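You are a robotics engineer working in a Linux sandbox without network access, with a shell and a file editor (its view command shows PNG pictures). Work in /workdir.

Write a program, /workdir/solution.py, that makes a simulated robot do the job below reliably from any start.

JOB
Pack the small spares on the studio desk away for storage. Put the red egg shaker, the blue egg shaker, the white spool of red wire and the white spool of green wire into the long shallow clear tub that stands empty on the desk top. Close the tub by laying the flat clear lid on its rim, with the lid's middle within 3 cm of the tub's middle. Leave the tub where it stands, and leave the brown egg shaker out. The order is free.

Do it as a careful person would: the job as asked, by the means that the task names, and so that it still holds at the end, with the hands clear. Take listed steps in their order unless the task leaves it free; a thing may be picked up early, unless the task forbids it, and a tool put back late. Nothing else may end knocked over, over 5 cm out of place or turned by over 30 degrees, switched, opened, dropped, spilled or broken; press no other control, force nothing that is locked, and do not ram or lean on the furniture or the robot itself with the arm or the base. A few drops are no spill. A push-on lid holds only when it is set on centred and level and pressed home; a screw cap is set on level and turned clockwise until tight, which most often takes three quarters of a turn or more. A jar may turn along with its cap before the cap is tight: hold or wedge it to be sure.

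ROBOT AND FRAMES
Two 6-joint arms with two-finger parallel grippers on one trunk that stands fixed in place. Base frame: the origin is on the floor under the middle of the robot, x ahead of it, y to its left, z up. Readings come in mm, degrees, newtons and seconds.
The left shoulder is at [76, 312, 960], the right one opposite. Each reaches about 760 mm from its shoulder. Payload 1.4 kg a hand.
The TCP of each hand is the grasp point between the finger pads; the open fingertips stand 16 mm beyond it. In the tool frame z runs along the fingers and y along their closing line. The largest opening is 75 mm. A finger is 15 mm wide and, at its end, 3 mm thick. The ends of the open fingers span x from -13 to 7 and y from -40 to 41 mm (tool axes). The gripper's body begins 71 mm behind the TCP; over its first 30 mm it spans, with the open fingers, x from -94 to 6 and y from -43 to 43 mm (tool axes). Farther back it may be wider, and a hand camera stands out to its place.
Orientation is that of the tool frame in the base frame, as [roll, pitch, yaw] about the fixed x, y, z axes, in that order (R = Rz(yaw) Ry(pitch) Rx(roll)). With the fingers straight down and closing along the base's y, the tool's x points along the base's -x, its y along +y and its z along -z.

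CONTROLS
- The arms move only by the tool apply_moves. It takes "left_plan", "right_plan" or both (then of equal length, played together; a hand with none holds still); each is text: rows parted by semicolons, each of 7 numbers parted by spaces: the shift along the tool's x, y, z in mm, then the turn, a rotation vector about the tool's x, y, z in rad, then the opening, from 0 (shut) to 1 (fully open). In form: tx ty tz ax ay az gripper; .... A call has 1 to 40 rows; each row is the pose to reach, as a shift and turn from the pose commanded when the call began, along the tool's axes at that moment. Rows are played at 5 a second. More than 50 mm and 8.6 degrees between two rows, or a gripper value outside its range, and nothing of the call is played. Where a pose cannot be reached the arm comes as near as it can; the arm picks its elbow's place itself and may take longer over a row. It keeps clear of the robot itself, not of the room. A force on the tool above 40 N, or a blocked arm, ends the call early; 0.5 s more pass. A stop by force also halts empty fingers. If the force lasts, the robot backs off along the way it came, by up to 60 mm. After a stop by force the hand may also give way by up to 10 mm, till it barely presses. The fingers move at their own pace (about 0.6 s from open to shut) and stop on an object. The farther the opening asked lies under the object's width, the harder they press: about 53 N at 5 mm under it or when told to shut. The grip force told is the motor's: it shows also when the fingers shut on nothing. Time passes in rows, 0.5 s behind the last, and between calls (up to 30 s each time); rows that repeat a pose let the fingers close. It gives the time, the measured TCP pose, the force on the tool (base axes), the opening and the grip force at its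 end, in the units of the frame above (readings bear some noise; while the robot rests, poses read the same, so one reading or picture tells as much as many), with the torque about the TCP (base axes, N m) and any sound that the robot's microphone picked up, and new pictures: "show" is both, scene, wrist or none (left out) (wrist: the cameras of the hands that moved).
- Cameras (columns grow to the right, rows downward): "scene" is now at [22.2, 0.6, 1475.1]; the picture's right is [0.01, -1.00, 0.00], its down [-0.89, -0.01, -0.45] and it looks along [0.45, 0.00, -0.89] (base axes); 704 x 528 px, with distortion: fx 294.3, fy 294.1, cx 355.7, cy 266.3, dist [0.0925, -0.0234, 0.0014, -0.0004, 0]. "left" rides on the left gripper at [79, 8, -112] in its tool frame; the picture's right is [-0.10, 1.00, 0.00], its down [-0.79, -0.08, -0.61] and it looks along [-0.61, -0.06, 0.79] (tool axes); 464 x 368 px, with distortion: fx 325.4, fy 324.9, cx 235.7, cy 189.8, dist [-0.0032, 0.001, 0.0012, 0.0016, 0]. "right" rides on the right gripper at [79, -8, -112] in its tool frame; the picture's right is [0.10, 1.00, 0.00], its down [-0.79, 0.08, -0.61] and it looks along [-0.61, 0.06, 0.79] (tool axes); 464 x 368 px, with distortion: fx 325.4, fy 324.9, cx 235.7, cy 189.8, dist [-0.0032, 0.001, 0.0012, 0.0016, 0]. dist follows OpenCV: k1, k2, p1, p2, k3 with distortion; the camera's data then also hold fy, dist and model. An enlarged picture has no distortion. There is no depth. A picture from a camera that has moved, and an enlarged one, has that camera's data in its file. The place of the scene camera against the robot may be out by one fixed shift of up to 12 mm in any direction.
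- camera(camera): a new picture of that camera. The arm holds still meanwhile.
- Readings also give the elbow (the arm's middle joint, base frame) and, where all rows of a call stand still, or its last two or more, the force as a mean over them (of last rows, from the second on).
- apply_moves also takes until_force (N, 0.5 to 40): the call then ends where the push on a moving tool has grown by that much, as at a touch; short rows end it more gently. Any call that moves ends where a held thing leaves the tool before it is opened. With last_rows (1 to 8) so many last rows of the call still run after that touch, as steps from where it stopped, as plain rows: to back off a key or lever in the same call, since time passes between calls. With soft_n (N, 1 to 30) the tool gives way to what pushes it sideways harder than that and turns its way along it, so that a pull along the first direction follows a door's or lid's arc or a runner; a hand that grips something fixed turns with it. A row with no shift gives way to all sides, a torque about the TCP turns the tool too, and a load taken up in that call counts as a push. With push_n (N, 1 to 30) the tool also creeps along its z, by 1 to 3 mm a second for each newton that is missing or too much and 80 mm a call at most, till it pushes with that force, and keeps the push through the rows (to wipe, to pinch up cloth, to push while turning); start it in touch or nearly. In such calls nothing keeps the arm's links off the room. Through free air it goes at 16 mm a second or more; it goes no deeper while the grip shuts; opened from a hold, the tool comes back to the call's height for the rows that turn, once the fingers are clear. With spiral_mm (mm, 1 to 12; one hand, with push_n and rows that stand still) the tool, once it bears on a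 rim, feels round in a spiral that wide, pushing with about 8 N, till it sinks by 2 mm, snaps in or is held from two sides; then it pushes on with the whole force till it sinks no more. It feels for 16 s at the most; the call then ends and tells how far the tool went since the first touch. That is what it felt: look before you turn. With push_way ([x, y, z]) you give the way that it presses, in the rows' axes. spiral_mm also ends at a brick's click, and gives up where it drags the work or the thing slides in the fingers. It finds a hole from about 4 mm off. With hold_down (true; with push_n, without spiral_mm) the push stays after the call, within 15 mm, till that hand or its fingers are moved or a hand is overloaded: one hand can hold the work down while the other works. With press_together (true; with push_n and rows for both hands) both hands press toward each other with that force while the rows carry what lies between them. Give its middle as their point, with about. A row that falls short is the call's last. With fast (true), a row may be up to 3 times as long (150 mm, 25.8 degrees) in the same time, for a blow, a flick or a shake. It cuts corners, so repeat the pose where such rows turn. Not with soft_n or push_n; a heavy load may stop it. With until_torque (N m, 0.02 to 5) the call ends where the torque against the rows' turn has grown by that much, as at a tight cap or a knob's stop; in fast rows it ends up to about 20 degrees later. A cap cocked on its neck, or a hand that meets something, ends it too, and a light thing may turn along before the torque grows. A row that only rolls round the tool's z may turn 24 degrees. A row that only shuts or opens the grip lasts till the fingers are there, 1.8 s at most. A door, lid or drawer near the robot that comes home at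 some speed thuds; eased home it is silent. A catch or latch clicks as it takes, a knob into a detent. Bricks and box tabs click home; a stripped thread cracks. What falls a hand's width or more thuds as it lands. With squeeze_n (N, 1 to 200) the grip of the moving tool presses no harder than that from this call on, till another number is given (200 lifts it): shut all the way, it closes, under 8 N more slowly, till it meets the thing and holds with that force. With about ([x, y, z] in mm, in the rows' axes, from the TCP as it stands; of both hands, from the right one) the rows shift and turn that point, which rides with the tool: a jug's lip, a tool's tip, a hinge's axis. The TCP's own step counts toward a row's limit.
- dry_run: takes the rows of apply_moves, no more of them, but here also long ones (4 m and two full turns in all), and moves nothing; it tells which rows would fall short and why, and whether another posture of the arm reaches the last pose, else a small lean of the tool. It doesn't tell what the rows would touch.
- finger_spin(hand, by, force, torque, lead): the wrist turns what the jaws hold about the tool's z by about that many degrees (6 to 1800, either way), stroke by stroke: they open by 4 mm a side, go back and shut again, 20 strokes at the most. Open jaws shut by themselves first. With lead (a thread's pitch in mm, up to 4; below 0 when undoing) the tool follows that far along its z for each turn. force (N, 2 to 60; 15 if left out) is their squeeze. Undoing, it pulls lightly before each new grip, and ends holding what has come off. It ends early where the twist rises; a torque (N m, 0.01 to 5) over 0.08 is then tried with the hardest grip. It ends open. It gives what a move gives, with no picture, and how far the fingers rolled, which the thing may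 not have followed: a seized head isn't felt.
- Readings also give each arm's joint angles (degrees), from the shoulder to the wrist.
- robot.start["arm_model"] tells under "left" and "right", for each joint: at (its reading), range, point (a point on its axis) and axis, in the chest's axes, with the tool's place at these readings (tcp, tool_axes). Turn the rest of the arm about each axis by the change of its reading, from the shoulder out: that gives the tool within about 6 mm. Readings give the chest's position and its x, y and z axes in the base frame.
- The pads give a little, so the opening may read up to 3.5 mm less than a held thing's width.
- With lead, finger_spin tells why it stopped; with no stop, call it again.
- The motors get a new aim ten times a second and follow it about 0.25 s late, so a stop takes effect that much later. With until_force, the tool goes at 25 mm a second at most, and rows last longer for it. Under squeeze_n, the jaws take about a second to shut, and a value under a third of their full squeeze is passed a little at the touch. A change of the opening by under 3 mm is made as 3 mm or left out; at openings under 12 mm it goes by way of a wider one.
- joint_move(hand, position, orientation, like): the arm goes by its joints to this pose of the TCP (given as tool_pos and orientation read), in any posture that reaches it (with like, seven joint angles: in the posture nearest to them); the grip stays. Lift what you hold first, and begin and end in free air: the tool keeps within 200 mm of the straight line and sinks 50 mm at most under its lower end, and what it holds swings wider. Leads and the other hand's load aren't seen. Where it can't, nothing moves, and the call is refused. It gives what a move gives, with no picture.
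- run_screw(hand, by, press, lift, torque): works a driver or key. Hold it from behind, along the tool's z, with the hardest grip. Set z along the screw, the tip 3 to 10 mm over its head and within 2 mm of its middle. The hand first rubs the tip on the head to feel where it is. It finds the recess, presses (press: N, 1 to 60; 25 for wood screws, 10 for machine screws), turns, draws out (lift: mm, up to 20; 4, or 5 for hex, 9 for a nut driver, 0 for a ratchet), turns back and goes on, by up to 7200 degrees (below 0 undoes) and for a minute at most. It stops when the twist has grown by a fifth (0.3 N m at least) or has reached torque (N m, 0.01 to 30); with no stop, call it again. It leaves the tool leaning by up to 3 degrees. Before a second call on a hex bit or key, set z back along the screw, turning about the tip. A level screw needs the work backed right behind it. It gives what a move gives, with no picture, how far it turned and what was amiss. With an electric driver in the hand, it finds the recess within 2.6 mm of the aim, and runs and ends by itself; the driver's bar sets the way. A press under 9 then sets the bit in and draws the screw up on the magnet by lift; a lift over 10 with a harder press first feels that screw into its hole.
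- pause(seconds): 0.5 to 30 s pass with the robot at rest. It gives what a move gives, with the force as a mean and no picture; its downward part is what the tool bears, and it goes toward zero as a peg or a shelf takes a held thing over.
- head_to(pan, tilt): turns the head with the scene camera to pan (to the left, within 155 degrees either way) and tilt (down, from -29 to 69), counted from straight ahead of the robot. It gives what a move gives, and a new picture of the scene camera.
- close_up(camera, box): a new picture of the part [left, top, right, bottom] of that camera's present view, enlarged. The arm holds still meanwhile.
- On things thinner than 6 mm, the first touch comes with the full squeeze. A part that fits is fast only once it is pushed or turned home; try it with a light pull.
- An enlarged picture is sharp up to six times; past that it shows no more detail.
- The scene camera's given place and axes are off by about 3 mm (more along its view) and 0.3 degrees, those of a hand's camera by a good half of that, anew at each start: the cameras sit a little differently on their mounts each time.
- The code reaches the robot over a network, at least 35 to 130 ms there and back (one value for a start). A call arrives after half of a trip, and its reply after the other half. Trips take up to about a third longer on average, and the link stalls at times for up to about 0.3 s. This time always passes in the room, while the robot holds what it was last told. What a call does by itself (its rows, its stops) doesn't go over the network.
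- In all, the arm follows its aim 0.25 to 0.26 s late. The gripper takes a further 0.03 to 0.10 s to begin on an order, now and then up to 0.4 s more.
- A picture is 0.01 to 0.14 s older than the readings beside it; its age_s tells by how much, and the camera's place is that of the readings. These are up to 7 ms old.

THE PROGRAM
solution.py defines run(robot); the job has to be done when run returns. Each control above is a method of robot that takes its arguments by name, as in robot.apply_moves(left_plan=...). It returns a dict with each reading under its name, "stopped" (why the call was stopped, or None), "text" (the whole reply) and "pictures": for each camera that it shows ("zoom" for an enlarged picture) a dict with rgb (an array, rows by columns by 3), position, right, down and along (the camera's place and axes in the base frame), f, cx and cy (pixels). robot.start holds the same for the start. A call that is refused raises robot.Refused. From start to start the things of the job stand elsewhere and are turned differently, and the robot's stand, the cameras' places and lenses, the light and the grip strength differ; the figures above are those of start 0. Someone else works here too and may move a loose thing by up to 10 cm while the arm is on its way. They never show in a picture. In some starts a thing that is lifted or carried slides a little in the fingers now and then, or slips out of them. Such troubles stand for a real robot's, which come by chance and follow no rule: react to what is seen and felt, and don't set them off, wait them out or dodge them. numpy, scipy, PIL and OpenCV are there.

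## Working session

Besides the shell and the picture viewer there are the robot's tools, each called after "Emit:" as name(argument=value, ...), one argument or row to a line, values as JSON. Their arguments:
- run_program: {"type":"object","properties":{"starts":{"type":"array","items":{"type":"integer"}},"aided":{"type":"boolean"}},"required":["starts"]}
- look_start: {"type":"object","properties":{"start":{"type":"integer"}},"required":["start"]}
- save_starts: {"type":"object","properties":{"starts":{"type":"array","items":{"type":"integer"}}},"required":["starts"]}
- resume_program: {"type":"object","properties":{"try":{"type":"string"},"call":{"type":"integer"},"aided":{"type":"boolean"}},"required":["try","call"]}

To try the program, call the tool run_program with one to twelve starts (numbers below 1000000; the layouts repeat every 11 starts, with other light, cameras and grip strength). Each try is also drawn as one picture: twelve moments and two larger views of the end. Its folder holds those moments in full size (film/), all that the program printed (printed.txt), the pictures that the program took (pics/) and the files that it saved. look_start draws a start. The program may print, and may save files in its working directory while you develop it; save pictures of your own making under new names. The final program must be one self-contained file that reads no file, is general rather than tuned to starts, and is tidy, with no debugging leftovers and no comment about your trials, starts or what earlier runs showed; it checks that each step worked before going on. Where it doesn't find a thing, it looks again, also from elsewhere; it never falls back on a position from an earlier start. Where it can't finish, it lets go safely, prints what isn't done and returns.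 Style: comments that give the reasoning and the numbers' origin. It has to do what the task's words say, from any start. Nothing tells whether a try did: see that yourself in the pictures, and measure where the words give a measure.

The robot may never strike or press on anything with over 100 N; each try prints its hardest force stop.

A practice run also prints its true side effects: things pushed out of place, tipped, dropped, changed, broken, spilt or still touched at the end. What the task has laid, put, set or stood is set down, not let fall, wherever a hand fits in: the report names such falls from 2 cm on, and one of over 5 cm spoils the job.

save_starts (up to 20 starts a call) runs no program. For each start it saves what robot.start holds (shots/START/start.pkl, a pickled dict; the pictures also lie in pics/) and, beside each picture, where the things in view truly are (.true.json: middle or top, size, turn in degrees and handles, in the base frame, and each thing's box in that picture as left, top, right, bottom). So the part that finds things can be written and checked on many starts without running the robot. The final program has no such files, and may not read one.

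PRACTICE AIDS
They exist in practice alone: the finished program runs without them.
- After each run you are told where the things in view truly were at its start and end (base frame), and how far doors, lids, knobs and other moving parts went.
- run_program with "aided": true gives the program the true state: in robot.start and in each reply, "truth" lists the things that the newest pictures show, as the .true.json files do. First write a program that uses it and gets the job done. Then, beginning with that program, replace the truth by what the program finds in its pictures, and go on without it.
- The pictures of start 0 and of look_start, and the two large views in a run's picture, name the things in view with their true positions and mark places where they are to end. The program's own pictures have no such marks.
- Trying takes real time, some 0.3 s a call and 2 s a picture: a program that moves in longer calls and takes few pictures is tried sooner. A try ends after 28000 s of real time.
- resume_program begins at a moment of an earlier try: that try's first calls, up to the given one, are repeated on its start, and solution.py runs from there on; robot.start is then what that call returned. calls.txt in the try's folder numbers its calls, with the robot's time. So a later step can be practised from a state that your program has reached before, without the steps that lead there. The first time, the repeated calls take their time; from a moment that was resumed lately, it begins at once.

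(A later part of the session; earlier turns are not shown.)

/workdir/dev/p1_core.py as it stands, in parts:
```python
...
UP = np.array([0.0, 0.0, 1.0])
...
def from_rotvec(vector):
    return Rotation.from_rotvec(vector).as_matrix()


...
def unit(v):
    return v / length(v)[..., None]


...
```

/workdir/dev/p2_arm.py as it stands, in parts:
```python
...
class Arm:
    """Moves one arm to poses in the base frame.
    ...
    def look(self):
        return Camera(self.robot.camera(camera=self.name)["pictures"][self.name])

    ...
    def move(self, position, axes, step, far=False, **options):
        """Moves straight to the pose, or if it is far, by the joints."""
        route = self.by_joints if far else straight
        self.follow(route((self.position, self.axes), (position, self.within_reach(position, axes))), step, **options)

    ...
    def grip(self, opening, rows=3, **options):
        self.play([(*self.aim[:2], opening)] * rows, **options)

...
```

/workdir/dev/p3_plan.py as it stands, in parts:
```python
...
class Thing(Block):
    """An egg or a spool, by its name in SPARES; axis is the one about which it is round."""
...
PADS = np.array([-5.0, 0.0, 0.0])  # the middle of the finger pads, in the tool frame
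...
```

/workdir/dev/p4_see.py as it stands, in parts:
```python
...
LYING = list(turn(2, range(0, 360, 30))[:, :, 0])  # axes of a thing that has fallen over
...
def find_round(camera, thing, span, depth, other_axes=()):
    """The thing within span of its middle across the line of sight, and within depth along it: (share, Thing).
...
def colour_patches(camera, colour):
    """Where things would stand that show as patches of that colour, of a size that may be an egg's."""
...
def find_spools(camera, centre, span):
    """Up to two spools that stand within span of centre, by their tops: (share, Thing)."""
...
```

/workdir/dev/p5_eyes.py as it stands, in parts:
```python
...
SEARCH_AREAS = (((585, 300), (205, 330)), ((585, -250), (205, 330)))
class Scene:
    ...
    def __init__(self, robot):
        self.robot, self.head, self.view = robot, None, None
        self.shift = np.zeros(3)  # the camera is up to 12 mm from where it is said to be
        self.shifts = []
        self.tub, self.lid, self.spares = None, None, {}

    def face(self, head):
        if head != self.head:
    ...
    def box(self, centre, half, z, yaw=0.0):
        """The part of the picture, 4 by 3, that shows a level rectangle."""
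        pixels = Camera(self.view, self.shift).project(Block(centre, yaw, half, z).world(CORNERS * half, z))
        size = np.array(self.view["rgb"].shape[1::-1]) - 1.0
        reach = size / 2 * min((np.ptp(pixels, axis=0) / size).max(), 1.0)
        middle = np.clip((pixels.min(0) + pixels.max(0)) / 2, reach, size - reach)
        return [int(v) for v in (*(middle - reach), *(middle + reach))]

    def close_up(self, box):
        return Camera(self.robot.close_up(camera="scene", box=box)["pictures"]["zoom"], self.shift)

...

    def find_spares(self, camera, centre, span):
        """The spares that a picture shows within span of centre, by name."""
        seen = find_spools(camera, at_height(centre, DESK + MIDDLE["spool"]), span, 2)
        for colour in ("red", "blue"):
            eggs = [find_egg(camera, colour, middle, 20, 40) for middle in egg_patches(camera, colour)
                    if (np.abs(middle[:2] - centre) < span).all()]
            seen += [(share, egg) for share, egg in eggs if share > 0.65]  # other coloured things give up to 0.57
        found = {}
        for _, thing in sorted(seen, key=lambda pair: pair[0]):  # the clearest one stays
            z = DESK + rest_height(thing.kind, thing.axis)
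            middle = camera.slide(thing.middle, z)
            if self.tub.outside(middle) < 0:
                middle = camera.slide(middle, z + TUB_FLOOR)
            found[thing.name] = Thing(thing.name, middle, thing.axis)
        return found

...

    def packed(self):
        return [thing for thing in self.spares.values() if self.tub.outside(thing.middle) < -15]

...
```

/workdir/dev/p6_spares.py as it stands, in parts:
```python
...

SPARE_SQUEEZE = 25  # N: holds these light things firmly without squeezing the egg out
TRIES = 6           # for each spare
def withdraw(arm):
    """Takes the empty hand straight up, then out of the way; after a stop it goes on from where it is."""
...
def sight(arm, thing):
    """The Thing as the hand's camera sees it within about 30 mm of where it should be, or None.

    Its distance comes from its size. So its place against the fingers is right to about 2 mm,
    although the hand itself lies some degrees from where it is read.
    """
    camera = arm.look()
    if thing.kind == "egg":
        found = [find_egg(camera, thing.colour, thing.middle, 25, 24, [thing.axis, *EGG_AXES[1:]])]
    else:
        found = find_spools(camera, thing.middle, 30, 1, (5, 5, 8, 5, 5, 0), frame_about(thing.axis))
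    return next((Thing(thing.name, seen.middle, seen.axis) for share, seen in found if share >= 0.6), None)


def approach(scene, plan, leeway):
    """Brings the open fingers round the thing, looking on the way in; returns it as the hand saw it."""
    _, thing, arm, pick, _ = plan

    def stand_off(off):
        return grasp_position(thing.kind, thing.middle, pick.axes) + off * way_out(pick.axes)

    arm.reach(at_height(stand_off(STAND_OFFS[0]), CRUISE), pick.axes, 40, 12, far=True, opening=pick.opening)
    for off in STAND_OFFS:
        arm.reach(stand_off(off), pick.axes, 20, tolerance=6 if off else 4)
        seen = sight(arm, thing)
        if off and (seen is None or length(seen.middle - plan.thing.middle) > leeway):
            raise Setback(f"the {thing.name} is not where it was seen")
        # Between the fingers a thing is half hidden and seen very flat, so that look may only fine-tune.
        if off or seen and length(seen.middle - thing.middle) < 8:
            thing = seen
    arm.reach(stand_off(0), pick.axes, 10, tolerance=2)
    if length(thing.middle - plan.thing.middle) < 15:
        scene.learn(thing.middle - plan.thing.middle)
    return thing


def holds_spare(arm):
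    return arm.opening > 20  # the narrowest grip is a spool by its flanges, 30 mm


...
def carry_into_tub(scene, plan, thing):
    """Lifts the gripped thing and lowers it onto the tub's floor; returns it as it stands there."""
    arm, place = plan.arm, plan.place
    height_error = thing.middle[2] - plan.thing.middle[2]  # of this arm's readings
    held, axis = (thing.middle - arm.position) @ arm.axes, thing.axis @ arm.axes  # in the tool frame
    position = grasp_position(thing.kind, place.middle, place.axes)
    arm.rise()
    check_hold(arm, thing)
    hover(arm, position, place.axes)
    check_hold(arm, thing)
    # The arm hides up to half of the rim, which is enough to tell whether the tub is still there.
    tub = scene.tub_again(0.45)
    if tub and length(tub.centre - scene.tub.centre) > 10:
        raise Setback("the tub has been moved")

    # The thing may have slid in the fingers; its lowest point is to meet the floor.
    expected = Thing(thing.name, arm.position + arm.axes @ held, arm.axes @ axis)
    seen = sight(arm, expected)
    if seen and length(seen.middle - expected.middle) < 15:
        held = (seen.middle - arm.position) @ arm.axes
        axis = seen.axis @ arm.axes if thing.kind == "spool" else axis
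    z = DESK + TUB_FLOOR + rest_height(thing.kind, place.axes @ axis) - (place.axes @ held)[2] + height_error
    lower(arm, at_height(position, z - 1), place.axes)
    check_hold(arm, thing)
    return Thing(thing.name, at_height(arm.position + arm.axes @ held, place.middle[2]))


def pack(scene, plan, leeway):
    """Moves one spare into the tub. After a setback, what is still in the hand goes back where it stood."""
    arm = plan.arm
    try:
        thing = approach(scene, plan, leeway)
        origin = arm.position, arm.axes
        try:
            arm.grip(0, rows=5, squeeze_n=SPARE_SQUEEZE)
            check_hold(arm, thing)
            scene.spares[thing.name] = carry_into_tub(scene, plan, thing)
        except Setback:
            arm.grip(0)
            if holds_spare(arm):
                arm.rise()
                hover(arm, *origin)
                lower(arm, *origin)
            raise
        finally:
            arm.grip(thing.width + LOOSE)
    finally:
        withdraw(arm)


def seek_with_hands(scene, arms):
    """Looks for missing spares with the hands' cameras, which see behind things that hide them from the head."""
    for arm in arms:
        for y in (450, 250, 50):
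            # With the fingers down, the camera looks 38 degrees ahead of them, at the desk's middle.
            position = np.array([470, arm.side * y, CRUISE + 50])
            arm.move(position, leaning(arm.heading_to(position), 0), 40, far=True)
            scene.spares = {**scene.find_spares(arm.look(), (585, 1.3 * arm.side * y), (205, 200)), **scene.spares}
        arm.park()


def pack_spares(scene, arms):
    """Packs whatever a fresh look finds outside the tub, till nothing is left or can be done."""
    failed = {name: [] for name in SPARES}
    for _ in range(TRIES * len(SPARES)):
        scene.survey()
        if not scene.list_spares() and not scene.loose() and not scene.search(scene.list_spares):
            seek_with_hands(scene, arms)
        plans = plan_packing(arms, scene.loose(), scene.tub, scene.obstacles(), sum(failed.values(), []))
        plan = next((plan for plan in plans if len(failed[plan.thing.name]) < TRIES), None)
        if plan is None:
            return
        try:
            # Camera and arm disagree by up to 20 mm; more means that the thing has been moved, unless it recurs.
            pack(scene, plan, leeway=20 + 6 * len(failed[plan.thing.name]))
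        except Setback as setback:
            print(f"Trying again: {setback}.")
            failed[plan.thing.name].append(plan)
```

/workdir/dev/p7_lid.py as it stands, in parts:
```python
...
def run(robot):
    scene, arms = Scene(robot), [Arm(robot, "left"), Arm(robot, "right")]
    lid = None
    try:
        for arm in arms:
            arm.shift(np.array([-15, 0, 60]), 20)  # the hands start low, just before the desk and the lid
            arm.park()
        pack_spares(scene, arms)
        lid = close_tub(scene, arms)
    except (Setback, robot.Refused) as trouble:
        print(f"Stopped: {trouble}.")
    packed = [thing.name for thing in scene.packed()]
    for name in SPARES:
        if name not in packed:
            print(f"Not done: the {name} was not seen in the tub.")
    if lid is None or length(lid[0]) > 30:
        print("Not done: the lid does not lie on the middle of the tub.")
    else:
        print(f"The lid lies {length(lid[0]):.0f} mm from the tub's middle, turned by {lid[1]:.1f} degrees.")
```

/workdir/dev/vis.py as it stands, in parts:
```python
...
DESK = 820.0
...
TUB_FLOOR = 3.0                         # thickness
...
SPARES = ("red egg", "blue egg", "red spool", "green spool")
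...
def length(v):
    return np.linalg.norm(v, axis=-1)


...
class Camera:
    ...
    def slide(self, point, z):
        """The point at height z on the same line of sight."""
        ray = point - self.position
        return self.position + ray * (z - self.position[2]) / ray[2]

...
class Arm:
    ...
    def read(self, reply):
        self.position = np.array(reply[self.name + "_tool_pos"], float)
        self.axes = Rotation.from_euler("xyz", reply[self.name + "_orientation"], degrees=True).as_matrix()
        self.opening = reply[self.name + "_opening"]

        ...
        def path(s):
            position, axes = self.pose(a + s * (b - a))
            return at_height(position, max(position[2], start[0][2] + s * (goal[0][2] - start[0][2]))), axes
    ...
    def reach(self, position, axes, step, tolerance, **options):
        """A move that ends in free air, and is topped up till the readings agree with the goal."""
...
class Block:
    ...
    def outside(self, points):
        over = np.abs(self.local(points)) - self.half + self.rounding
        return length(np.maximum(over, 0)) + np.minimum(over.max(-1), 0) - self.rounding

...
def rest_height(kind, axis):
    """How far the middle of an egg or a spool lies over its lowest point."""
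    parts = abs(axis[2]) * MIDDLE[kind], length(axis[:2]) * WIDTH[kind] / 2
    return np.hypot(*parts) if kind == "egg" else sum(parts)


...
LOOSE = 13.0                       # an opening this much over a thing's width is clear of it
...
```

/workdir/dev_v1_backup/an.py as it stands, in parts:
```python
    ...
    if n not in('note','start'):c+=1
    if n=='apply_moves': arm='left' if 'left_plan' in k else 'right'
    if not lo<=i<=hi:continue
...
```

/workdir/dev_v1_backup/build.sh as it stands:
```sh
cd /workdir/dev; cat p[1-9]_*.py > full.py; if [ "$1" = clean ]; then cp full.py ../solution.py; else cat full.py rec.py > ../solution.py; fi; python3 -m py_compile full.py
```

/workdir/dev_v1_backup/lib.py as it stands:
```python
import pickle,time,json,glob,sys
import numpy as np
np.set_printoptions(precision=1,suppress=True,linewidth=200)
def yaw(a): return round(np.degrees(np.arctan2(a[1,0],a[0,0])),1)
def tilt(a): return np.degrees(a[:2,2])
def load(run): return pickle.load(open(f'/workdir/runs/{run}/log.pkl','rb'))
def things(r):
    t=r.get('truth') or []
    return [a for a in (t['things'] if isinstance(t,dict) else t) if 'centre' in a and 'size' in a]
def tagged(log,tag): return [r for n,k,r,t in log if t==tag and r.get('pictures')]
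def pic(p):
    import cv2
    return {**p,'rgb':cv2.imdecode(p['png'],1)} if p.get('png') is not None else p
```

```bash
cd /workdir/dev; sed -i 's/^FLANGE_R, CORE_R, CORE_H = .*/FLANGE_R, CORE_R, CORE_H = 28.0, 21.7, 11.5/' p4_see.py
cat > aimat.py <<'EOF'
from lib import *
from scipy.spatial.transform import Rotation as R
def aim_at(run,call,a):
    c=0;aim=None
    for n,k,r,tag in load(run):
        if n in('note','start'):continue
        c+=1
        if n=='joint_move' and k['hand']==a: aim=[np.array(k['position']),R.from_euler('xyz',k['orientation'],degrees=True)]
        if n=='apply_moves' and a+'_plan' in k and aim:
            row=np.array(k[a+'_plan'].split(';')[-1].split(),float);aim=[aim[0]+aim[1].apply(row[:3]),aim[1]*R.from_rotvec(row[3:6])]
        if c==call: return aim[0].round(2).tolist(),aim[1].as_rotvec().round(5).tolist()
if __name__=='__main__': print('AIM=',aim_at(sys.argv[1],int(sys.argv[2]),sys.argv[3]))
EOF
python3 aimat.py 011_start41 95 right > aim.txt; cat aim.txt
cat > exp2.py <<'EOF'
def sp(r):
    t=r['truth'];t=t['things'] if isinstance(t,dict) else t
    return [(a['centre'],a.get('tilt')) for a in t if a['name']=='wire spool' and abs(a['centre'][1]-63)>5]
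def run(robot):
    a=Arm(robot,'right');p0,ax=a.position.copy(),a.axes.copy();a.aim=np.array(AIM[0]),from_rotvec(AIM[1]),69
    def say(w):
        r=robot.pause(seconds=0.5);print(w,r['right_tool_pos'],r['right_opening'],sp(r))
    def test():
        a.move(p0+22*UP,ax,10);say('up')
        print(find_round(a.look(),Thing('green spool',p0-8*UP+ax@PADS),25,24)[1].middle)
        a.move(p0,ax,5)
    test()
    for m in METHODS:
        if m=='press': a.move(p0-6*UP,ax,5)
        if m=='shut': a.grip(0,rows=5,squeeze_n=8);a.grip(69)
        if m=='roll':
            for s in(1,-1):a.move(p0-2*UP,from_rotvec(np.radians(8*s)*unit(ax[:,2]*[1,1,0]))@ax,8)
        say(m);test()
EOF
(cat p1_core.py p2_arm.py p3_plan.py p4_see.py aim.txt; echo "METHODS=['press','shut','roll']"; cat exp2.py) > ../solution.py
```

```text
AIM= ([553.47, 131.49, 839.94], [-1.36456, 1.89561, 0.6465])
```

Emit:
resume_program(
  try="011_start41",
  call=95,
  aided=true,
)

```text
start 41: the program ran to its end; ended at 212 s after 24 calls; force stops 0; side effects: none; picture: runs/015_start41/film.png
truly, at the start (base frame, mm): wire spool middle [530.0, 355.0, 835.0], turned -177.0 degrees; clear tub top [536.0, 31.0, 823.0], turned -178.0 degrees; egg shaker middle [595.0, 303.0, 848.0], turned -93.0 degrees; egg shaker middle [504.0, -285.0, 848.0], turned -102.0 degrees; wire spool middle [584.0, -272.0, 835.0], turned -173.0 degrees; tub lid middle [510.0, -420.0, 873.0], turned -90.0 degrees; clear tub middle [536.0, 31.0, 857.0], turned -178.0 degrees; fuse box middle [510.0, -420.0, 845.0], turned -90.0 degrees; white note key middle [479.0, 511.0, 610.0], slid to -0.0 (shut 0.0, open 9.0); white note key middle [479.0, 487.0, 610.0], slid to -0.0 (shut 0.0, open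 9.0); white note key middle [487.0, 536.0, 610.0], slid to -0.0 (shut 0.0, open 9.0); white note key middle [487.0, 462.0, 610.0], slid to -0.0 (shut 0.0, open 9.0); white note key middle [487.0, 556.0, 610.0], slid to -0.0 (shut 0.0, open 9.0); white note key middle [479.0, 581.0, 610.0], slid to -0.0 (shut 0.0, open 9.0); white note key middle [487.0, 442.0, 610.0], slid to -0.0 (shut 0.0, open 9.0); white note key middle [479.0, 417.0, 610.0], slid to -0.0 (shut 0.0, open 9.0)
truly, at the end (base frame, mm): wire spool middle [525.0, 63.0, 839.0], turned -141.0 degrees; clear tub top [536.0, 31.0, 823.0], turned -178.0 degrees; egg shaker middle [595.0, 303.0, 848.0], turned -93.0 degrees; egg shaker middle [544.0, -71.0, 852.0], turned -108.0 degrees; wire spool middle [551.0, 131.0, 839.0], turned -61.0 degrees; tub lid middle [510.0, -420.0, 873.0], turned -90.0 degrees; clear tub middle [536.0, 31.0, 857.0], turned -178.0 degrees; keyboard middle [740.0, 85.0, 836.0], turned -90.0 degrees; black note key middle [521.0, 147.0, 617.0], slid to -0.0 (shut 0.0, open 9.0); black note key middle [521.0, 100.0, 617.0], slid to -0.0 (shut 0.0, open 9.0); black note key middle [521.0, 170.0, 617.0], slid to -0.0 (shut 0.0, open 9.0); black note key middle [521.0, 76.0, 617.0], slid to -0.0 (shut 0.0, open 9.0); black note key middle [521.0, 194.0, 617.0], slid to -0.0 (shut 0.0, open 9.0); controller b key middle [487.0, 133.0, 610.0], slid to -0.0 (shut 0.0, open 9.0); white note key middle [487.0, 113.0, 610.0], slid to -0.0 (shut 0.0, open 9.0); controller a key middle [479.0, 158.0, 610.0], slid to -0.0 (shut 0.0, open 9.0)
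truly, parts that move: white note key slides from 0 (shut) to 9 (open) mm: -0 at the start, -0 to -0 on the way, -0 at the end; black note key slides from 0 (shut) to 9 (open) mm: -0 at the start, -0 to -0 on the way, -0 at the end; controller b key slides from 0 (shut) to 9 (open) mm: -0 at the start, -0 to -0 on the way, -0 at the end; controller a key slides from 0 (shut) to 9 (open) mm: -0 at the start, -0 to -0 on the way, -0 at the end; filter box high knob turns from 0 (shut) to 270 (open) degrees: 135 at the start, 135 to 135 on the way, 135 at the end
up [547.7, 124.9, 849.2] 69.0 [([554.0, 129.0, 847.0], 2)]
[543.0618596  105.60247372 862.25485551]
press [551.3, 129.0, 840.2] 69.0 [([557.0, 133.0, 840.0], 3)]
up [552.5, 128.7, 858.7] 69.0 [([553.0, 130.0, 839.0], 0)]
[549.55580097 116.25451141 843.66521193]
shut [552.7, 131.3, 847.0] 68.6 [([551.0, 131.0, 839.0], 0)]
up [552.6, 127.9, 859.0] 68.6 [([551.0, 131.0, 839.0], 0)]
[549.78391732 115.67481182 843.95368602]
roll [553.2, 131.1, 841.5] 68.6 [([551.0, 131.0, 839.0], 0)]
up [553.2, 128.5, 859.8] 68.6 [([551.0, 131.0, 839.0], 0)]
[551.75576611 171.76047721 831.3646165 ]
```

```bash
cd /workdir/runs/015_start41/pics; ls | tail -8; python3 -c "
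import cv2,glob,numpy as np
f=sorted(glob.glob('*_right.png'))[-4:]
im=[cv2.imread(x) for x in f];cv2.imwrite('/workdir/pics/a.png',np.vstack([np.hstack(im[:2]),np.hstack(im[2:])]))"
```

```text
120_right.json
120_right.png
127_right.json
127_right.png
135_right.json
135_right.png
144_right.json
144_right.png
```

View /workdir/pics/a.png

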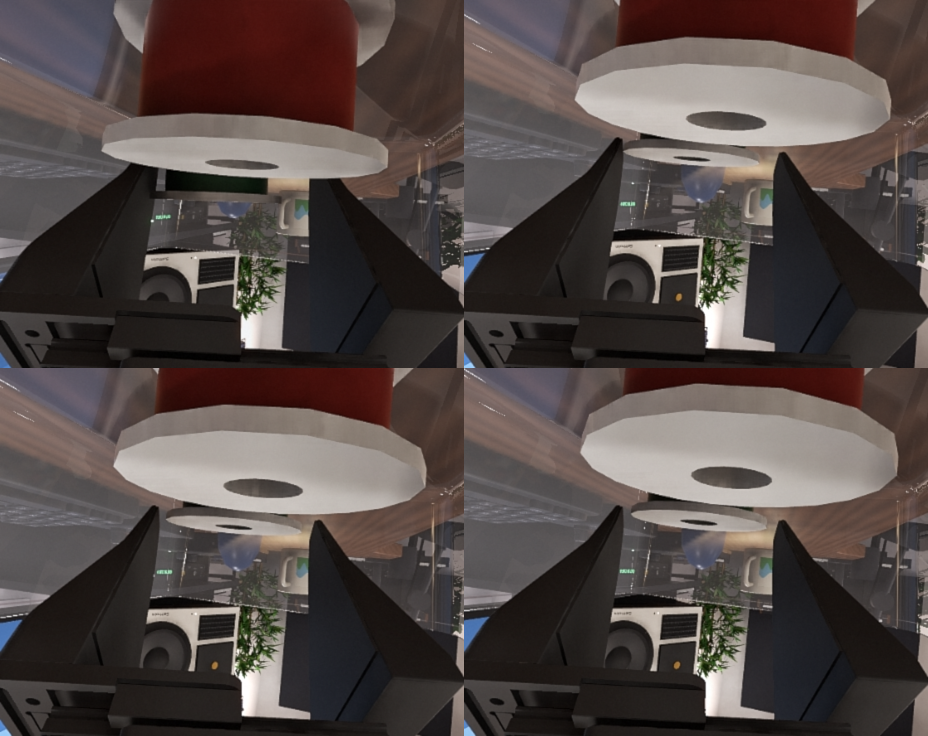

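```bash
cd /workdir/dev; cat > ed.py <<'EOF'
def sub(f,a,b):
    s=open(f).read(); assert s.count(a)==1,(f,a,s.count(a)); open(f,'w').write(s.replace(a,b))
def between(f,a,b,new):
    s=open(f).read(); assert s.count(a)==1,(f,a,s.count(a)); i=s.index(a); j=s.index(b,i) if b else len(s); open(f,'w').write(s[:i]+new+s[j:])
EOF
python3 - <<'EOF'
from ed import *
f='p5_eyes.py'
sub(f,'''        self.tub, self.lid, self.spares = None, None, {}
''','''        self.tub, self.lid, self.spares = None, None, {}
        self.missing = set(SPARES)  # not seen in the last look
''')
between(f,'    def find_spares(self','    def packed(self)','''    def note_spares(self, camera, centre, span):
        """Notes the spares that a picture shows within span of centre, unless they have just been seen."""
        seen = find_spools(camera, centre, span)
        for colour in ("red", "blue"):
            name = colour + " egg"
            for middle in colour_patches(camera, colour):
                if name in self.missing and (np.abs(middle[:2] - centre) < span).all():
                    share, egg = find_round(camera, Thing(name, middle), 20, 40, LYING)
                    # Other coloured things reach 0.57. Where an egg was put, the wall may veil its outline.
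                    put_here = name in self.spares and length(egg.centre - self.spares[name].centre) < 25
                    if share > 0.65 or put_here:
                        seen.append((share, egg))
        for _, thing in sorted(seen, key=lambda pair: -pair[0]):
            if thing.name in self.missing:
                z = DESK + rest_height(thing.kind, thing.axis)
                middle = camera.slide(thing.middle, z)
                if self.tub.outside(middle) < 0:
                    middle = camera.slide(middle, z + TUB_FLOOR)
                self.spares[thing.name] = Thing(thing.name, middle, thing.axis)
                self.missing.remove(thing.name)

    def list_spares(self):
        """Looks over the desk and tells whether all spares were seen. Packed ones keep their place, seen or not."""
        self.spares, self.missing = {thing.name: thing for thing in self.packed()}, set(SPARES)
        for centre, span in SEARCH_AREAS:
            self.note_spares(self.close_up(self.box(centre, span, DESK)), centre, span)
        return not self.missing

''')
f='p6_spares.py'
sub(f,'SPARE_SQUEEZE = 25  # N: holds these light things firmly without squeezing the egg out','SPARE_SQUEEZE = 16  # N: some ten times the weight of a spool, yet too little to squeeze an egg out')
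between(f,'''    camera = arm.look()
    if thing.kind == "egg":''','def approach(','''    share, seen = find_round(arm.look(), thing, 25, 24, LYING if thing.kind == "egg" else ())
    return seen if share >= 0.6 else None


''')
sub(f,'''        held = (seen.middle - arm.position) @ arm.axes
        axis = seen.axis @ arm.axes if thing.kind == "spool" else axis
''','''        held = (seen.middle - arm.position) @ arm.axes
''')
sub(f,'''def pack(scene, plan, leeway):''','''def let_go(arm, thing):
    """Opens the fingers. A spool's thin flange can cling to a pad, so they feel for it just above its top."""
    position, axes = arm.position, arm.axes
    arm.grip(thing.width + LOOSE)
    for _ in range(3 if thing.kind == "spool" else 0):
        arm.reach(position + 38 * UP, axes, 20, tolerance=12)
        arm.grip(0, rows=5)
        if not holds_spare(arm):
            break
        arm.move(position - 3 * UP, axes, 5)
        arm.grip(thing.width + LOOSE)


def pack(scene, plan, leeway):''')
sub(f,'''            arm.grip(thing.width + LOOSE)
    finally:
        withdraw(arm)''','''            if holds_spare(arm):
                let_go(arm, thing)
    finally:
        withdraw(arm)''')
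sub(f,'''            scene.spares = {**scene.find_spares(arm.look(), (585, 1.3 * arm.side * y), (205, 200)), **scene.spares}
''','''            scene.note_spares(arm.look(), (585, 1.3 * arm.side * y), (205, 200))
''')
f='p7_lid.py'
sub(f,'''    packed = [thing.name for thing in scene.packed()]
    for name in SPARES:
        if name not in packed:''','''    packed = {thing.name for thing in scene.packed()} - scene.missing
    for name in SPARES:
        if name not in packed:''')
EOF
cat > sm.py <<'EOF'
# sm.py RUN-prefix : one-paragraph summary for each run
from lib import *
import os
def T(r,name): return [t for t in things(r) if t['name']==name and t['centre'][0]<830]
def near(ts,p): return min(ts,key=lambda t:np.linalg.norm(np.array(t['centre'])-p)) if ts else None
for d in sorted(sum([glob.glob('/workdir/runs/'+a+'*') for a in sys.argv[1:]],[])):
    run=d.split('/')[-1]
    if not os.path.exists(d+'/log.pkl'):continue
    log=load(run);o=[];tub0=None;mv=0;plan=None;fmax=0;miss=[];prev=None
    for i,(n,k,r,tag) in enumerate(log):
        if n=='note':
            if k['what']=='plan_packing' and k['v'][0]: plan=k['v'][0][0];done=False
            if k['what']=='sight' and k['v'][0] is None: miss.append(i)
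            continue
        if not r.get('truth'):continue
        t=T(r,'clear tub')
        if t:
            c=np.r_[t[0]['centre'],t[0]['yaw']];tub0=c if tub0 is None else tub0
            m=np.linalg.norm(c[:3]-tub0[:3])
            if m>mv+2:o.append(f'TUB{m:.0f}@{i}');mv=m
        if n=='apply_moves':
            a='left' if 'left_plan' in k else 'right';tcp=np.array(r[a+'_tool_pos']);F=np.linalg.norm(r[a+'_force'])
            if F>fmax:fmax,fi=F,i
            if r['stopped']:o.append(f"STOP@{i}:{r['stopped'][:70]}")
            if 'let_go' in tag and not done:
                done=True;nm='egg shaker' if 'egg' in plan['thing']['name'] else 'wire spool';b=near(T(prev,nm),tcp);e=near(T(r,nm),tcp)
                if b and e:
                    err=np.array(e['centre'])[:2]-plan['place']['middle'][:2]
                    o.append(f"{nm[0]}{a[0]}{plan['pick']['lean']:.0f}>{plan['place']['lean']:.0f} r{plan['pick']['room']:.0f},{plan['place']['room']:.0f} e{err[0]:.0f},{err[1]:.0f} h{b['centre'][2]-(852 if nm[0]=='e' else 839):.0f} t{b['tilt']}>{e['tilt']}")
            prev=r
    print(run,f'F{fmax:.0f}@{fi}' if fmax else '','nosight',miss,'|',' | '.join(o),'||',open(d+'/printed.txt').read().replace('\n',' ').replace('Trying again: the','AGAIN').replace("The lid lies","lid").replace(" mm from the tub's middle, turned by",""))
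EOF
sh build.sh; python3 sm.py 011
```

```text
011_start36 F16@43 nosight [] |  || lid 1 0.5 degrees. 
011_start40 F17@73 nosight [] |  || lid 3 1.0 degrees. 
011_start41 F14@75 nosight [100] |  || lid 1 -0.2 degrees. 
011_start42 F15@74 nosight [] |  || lid 3 0.9 degrees. 
```

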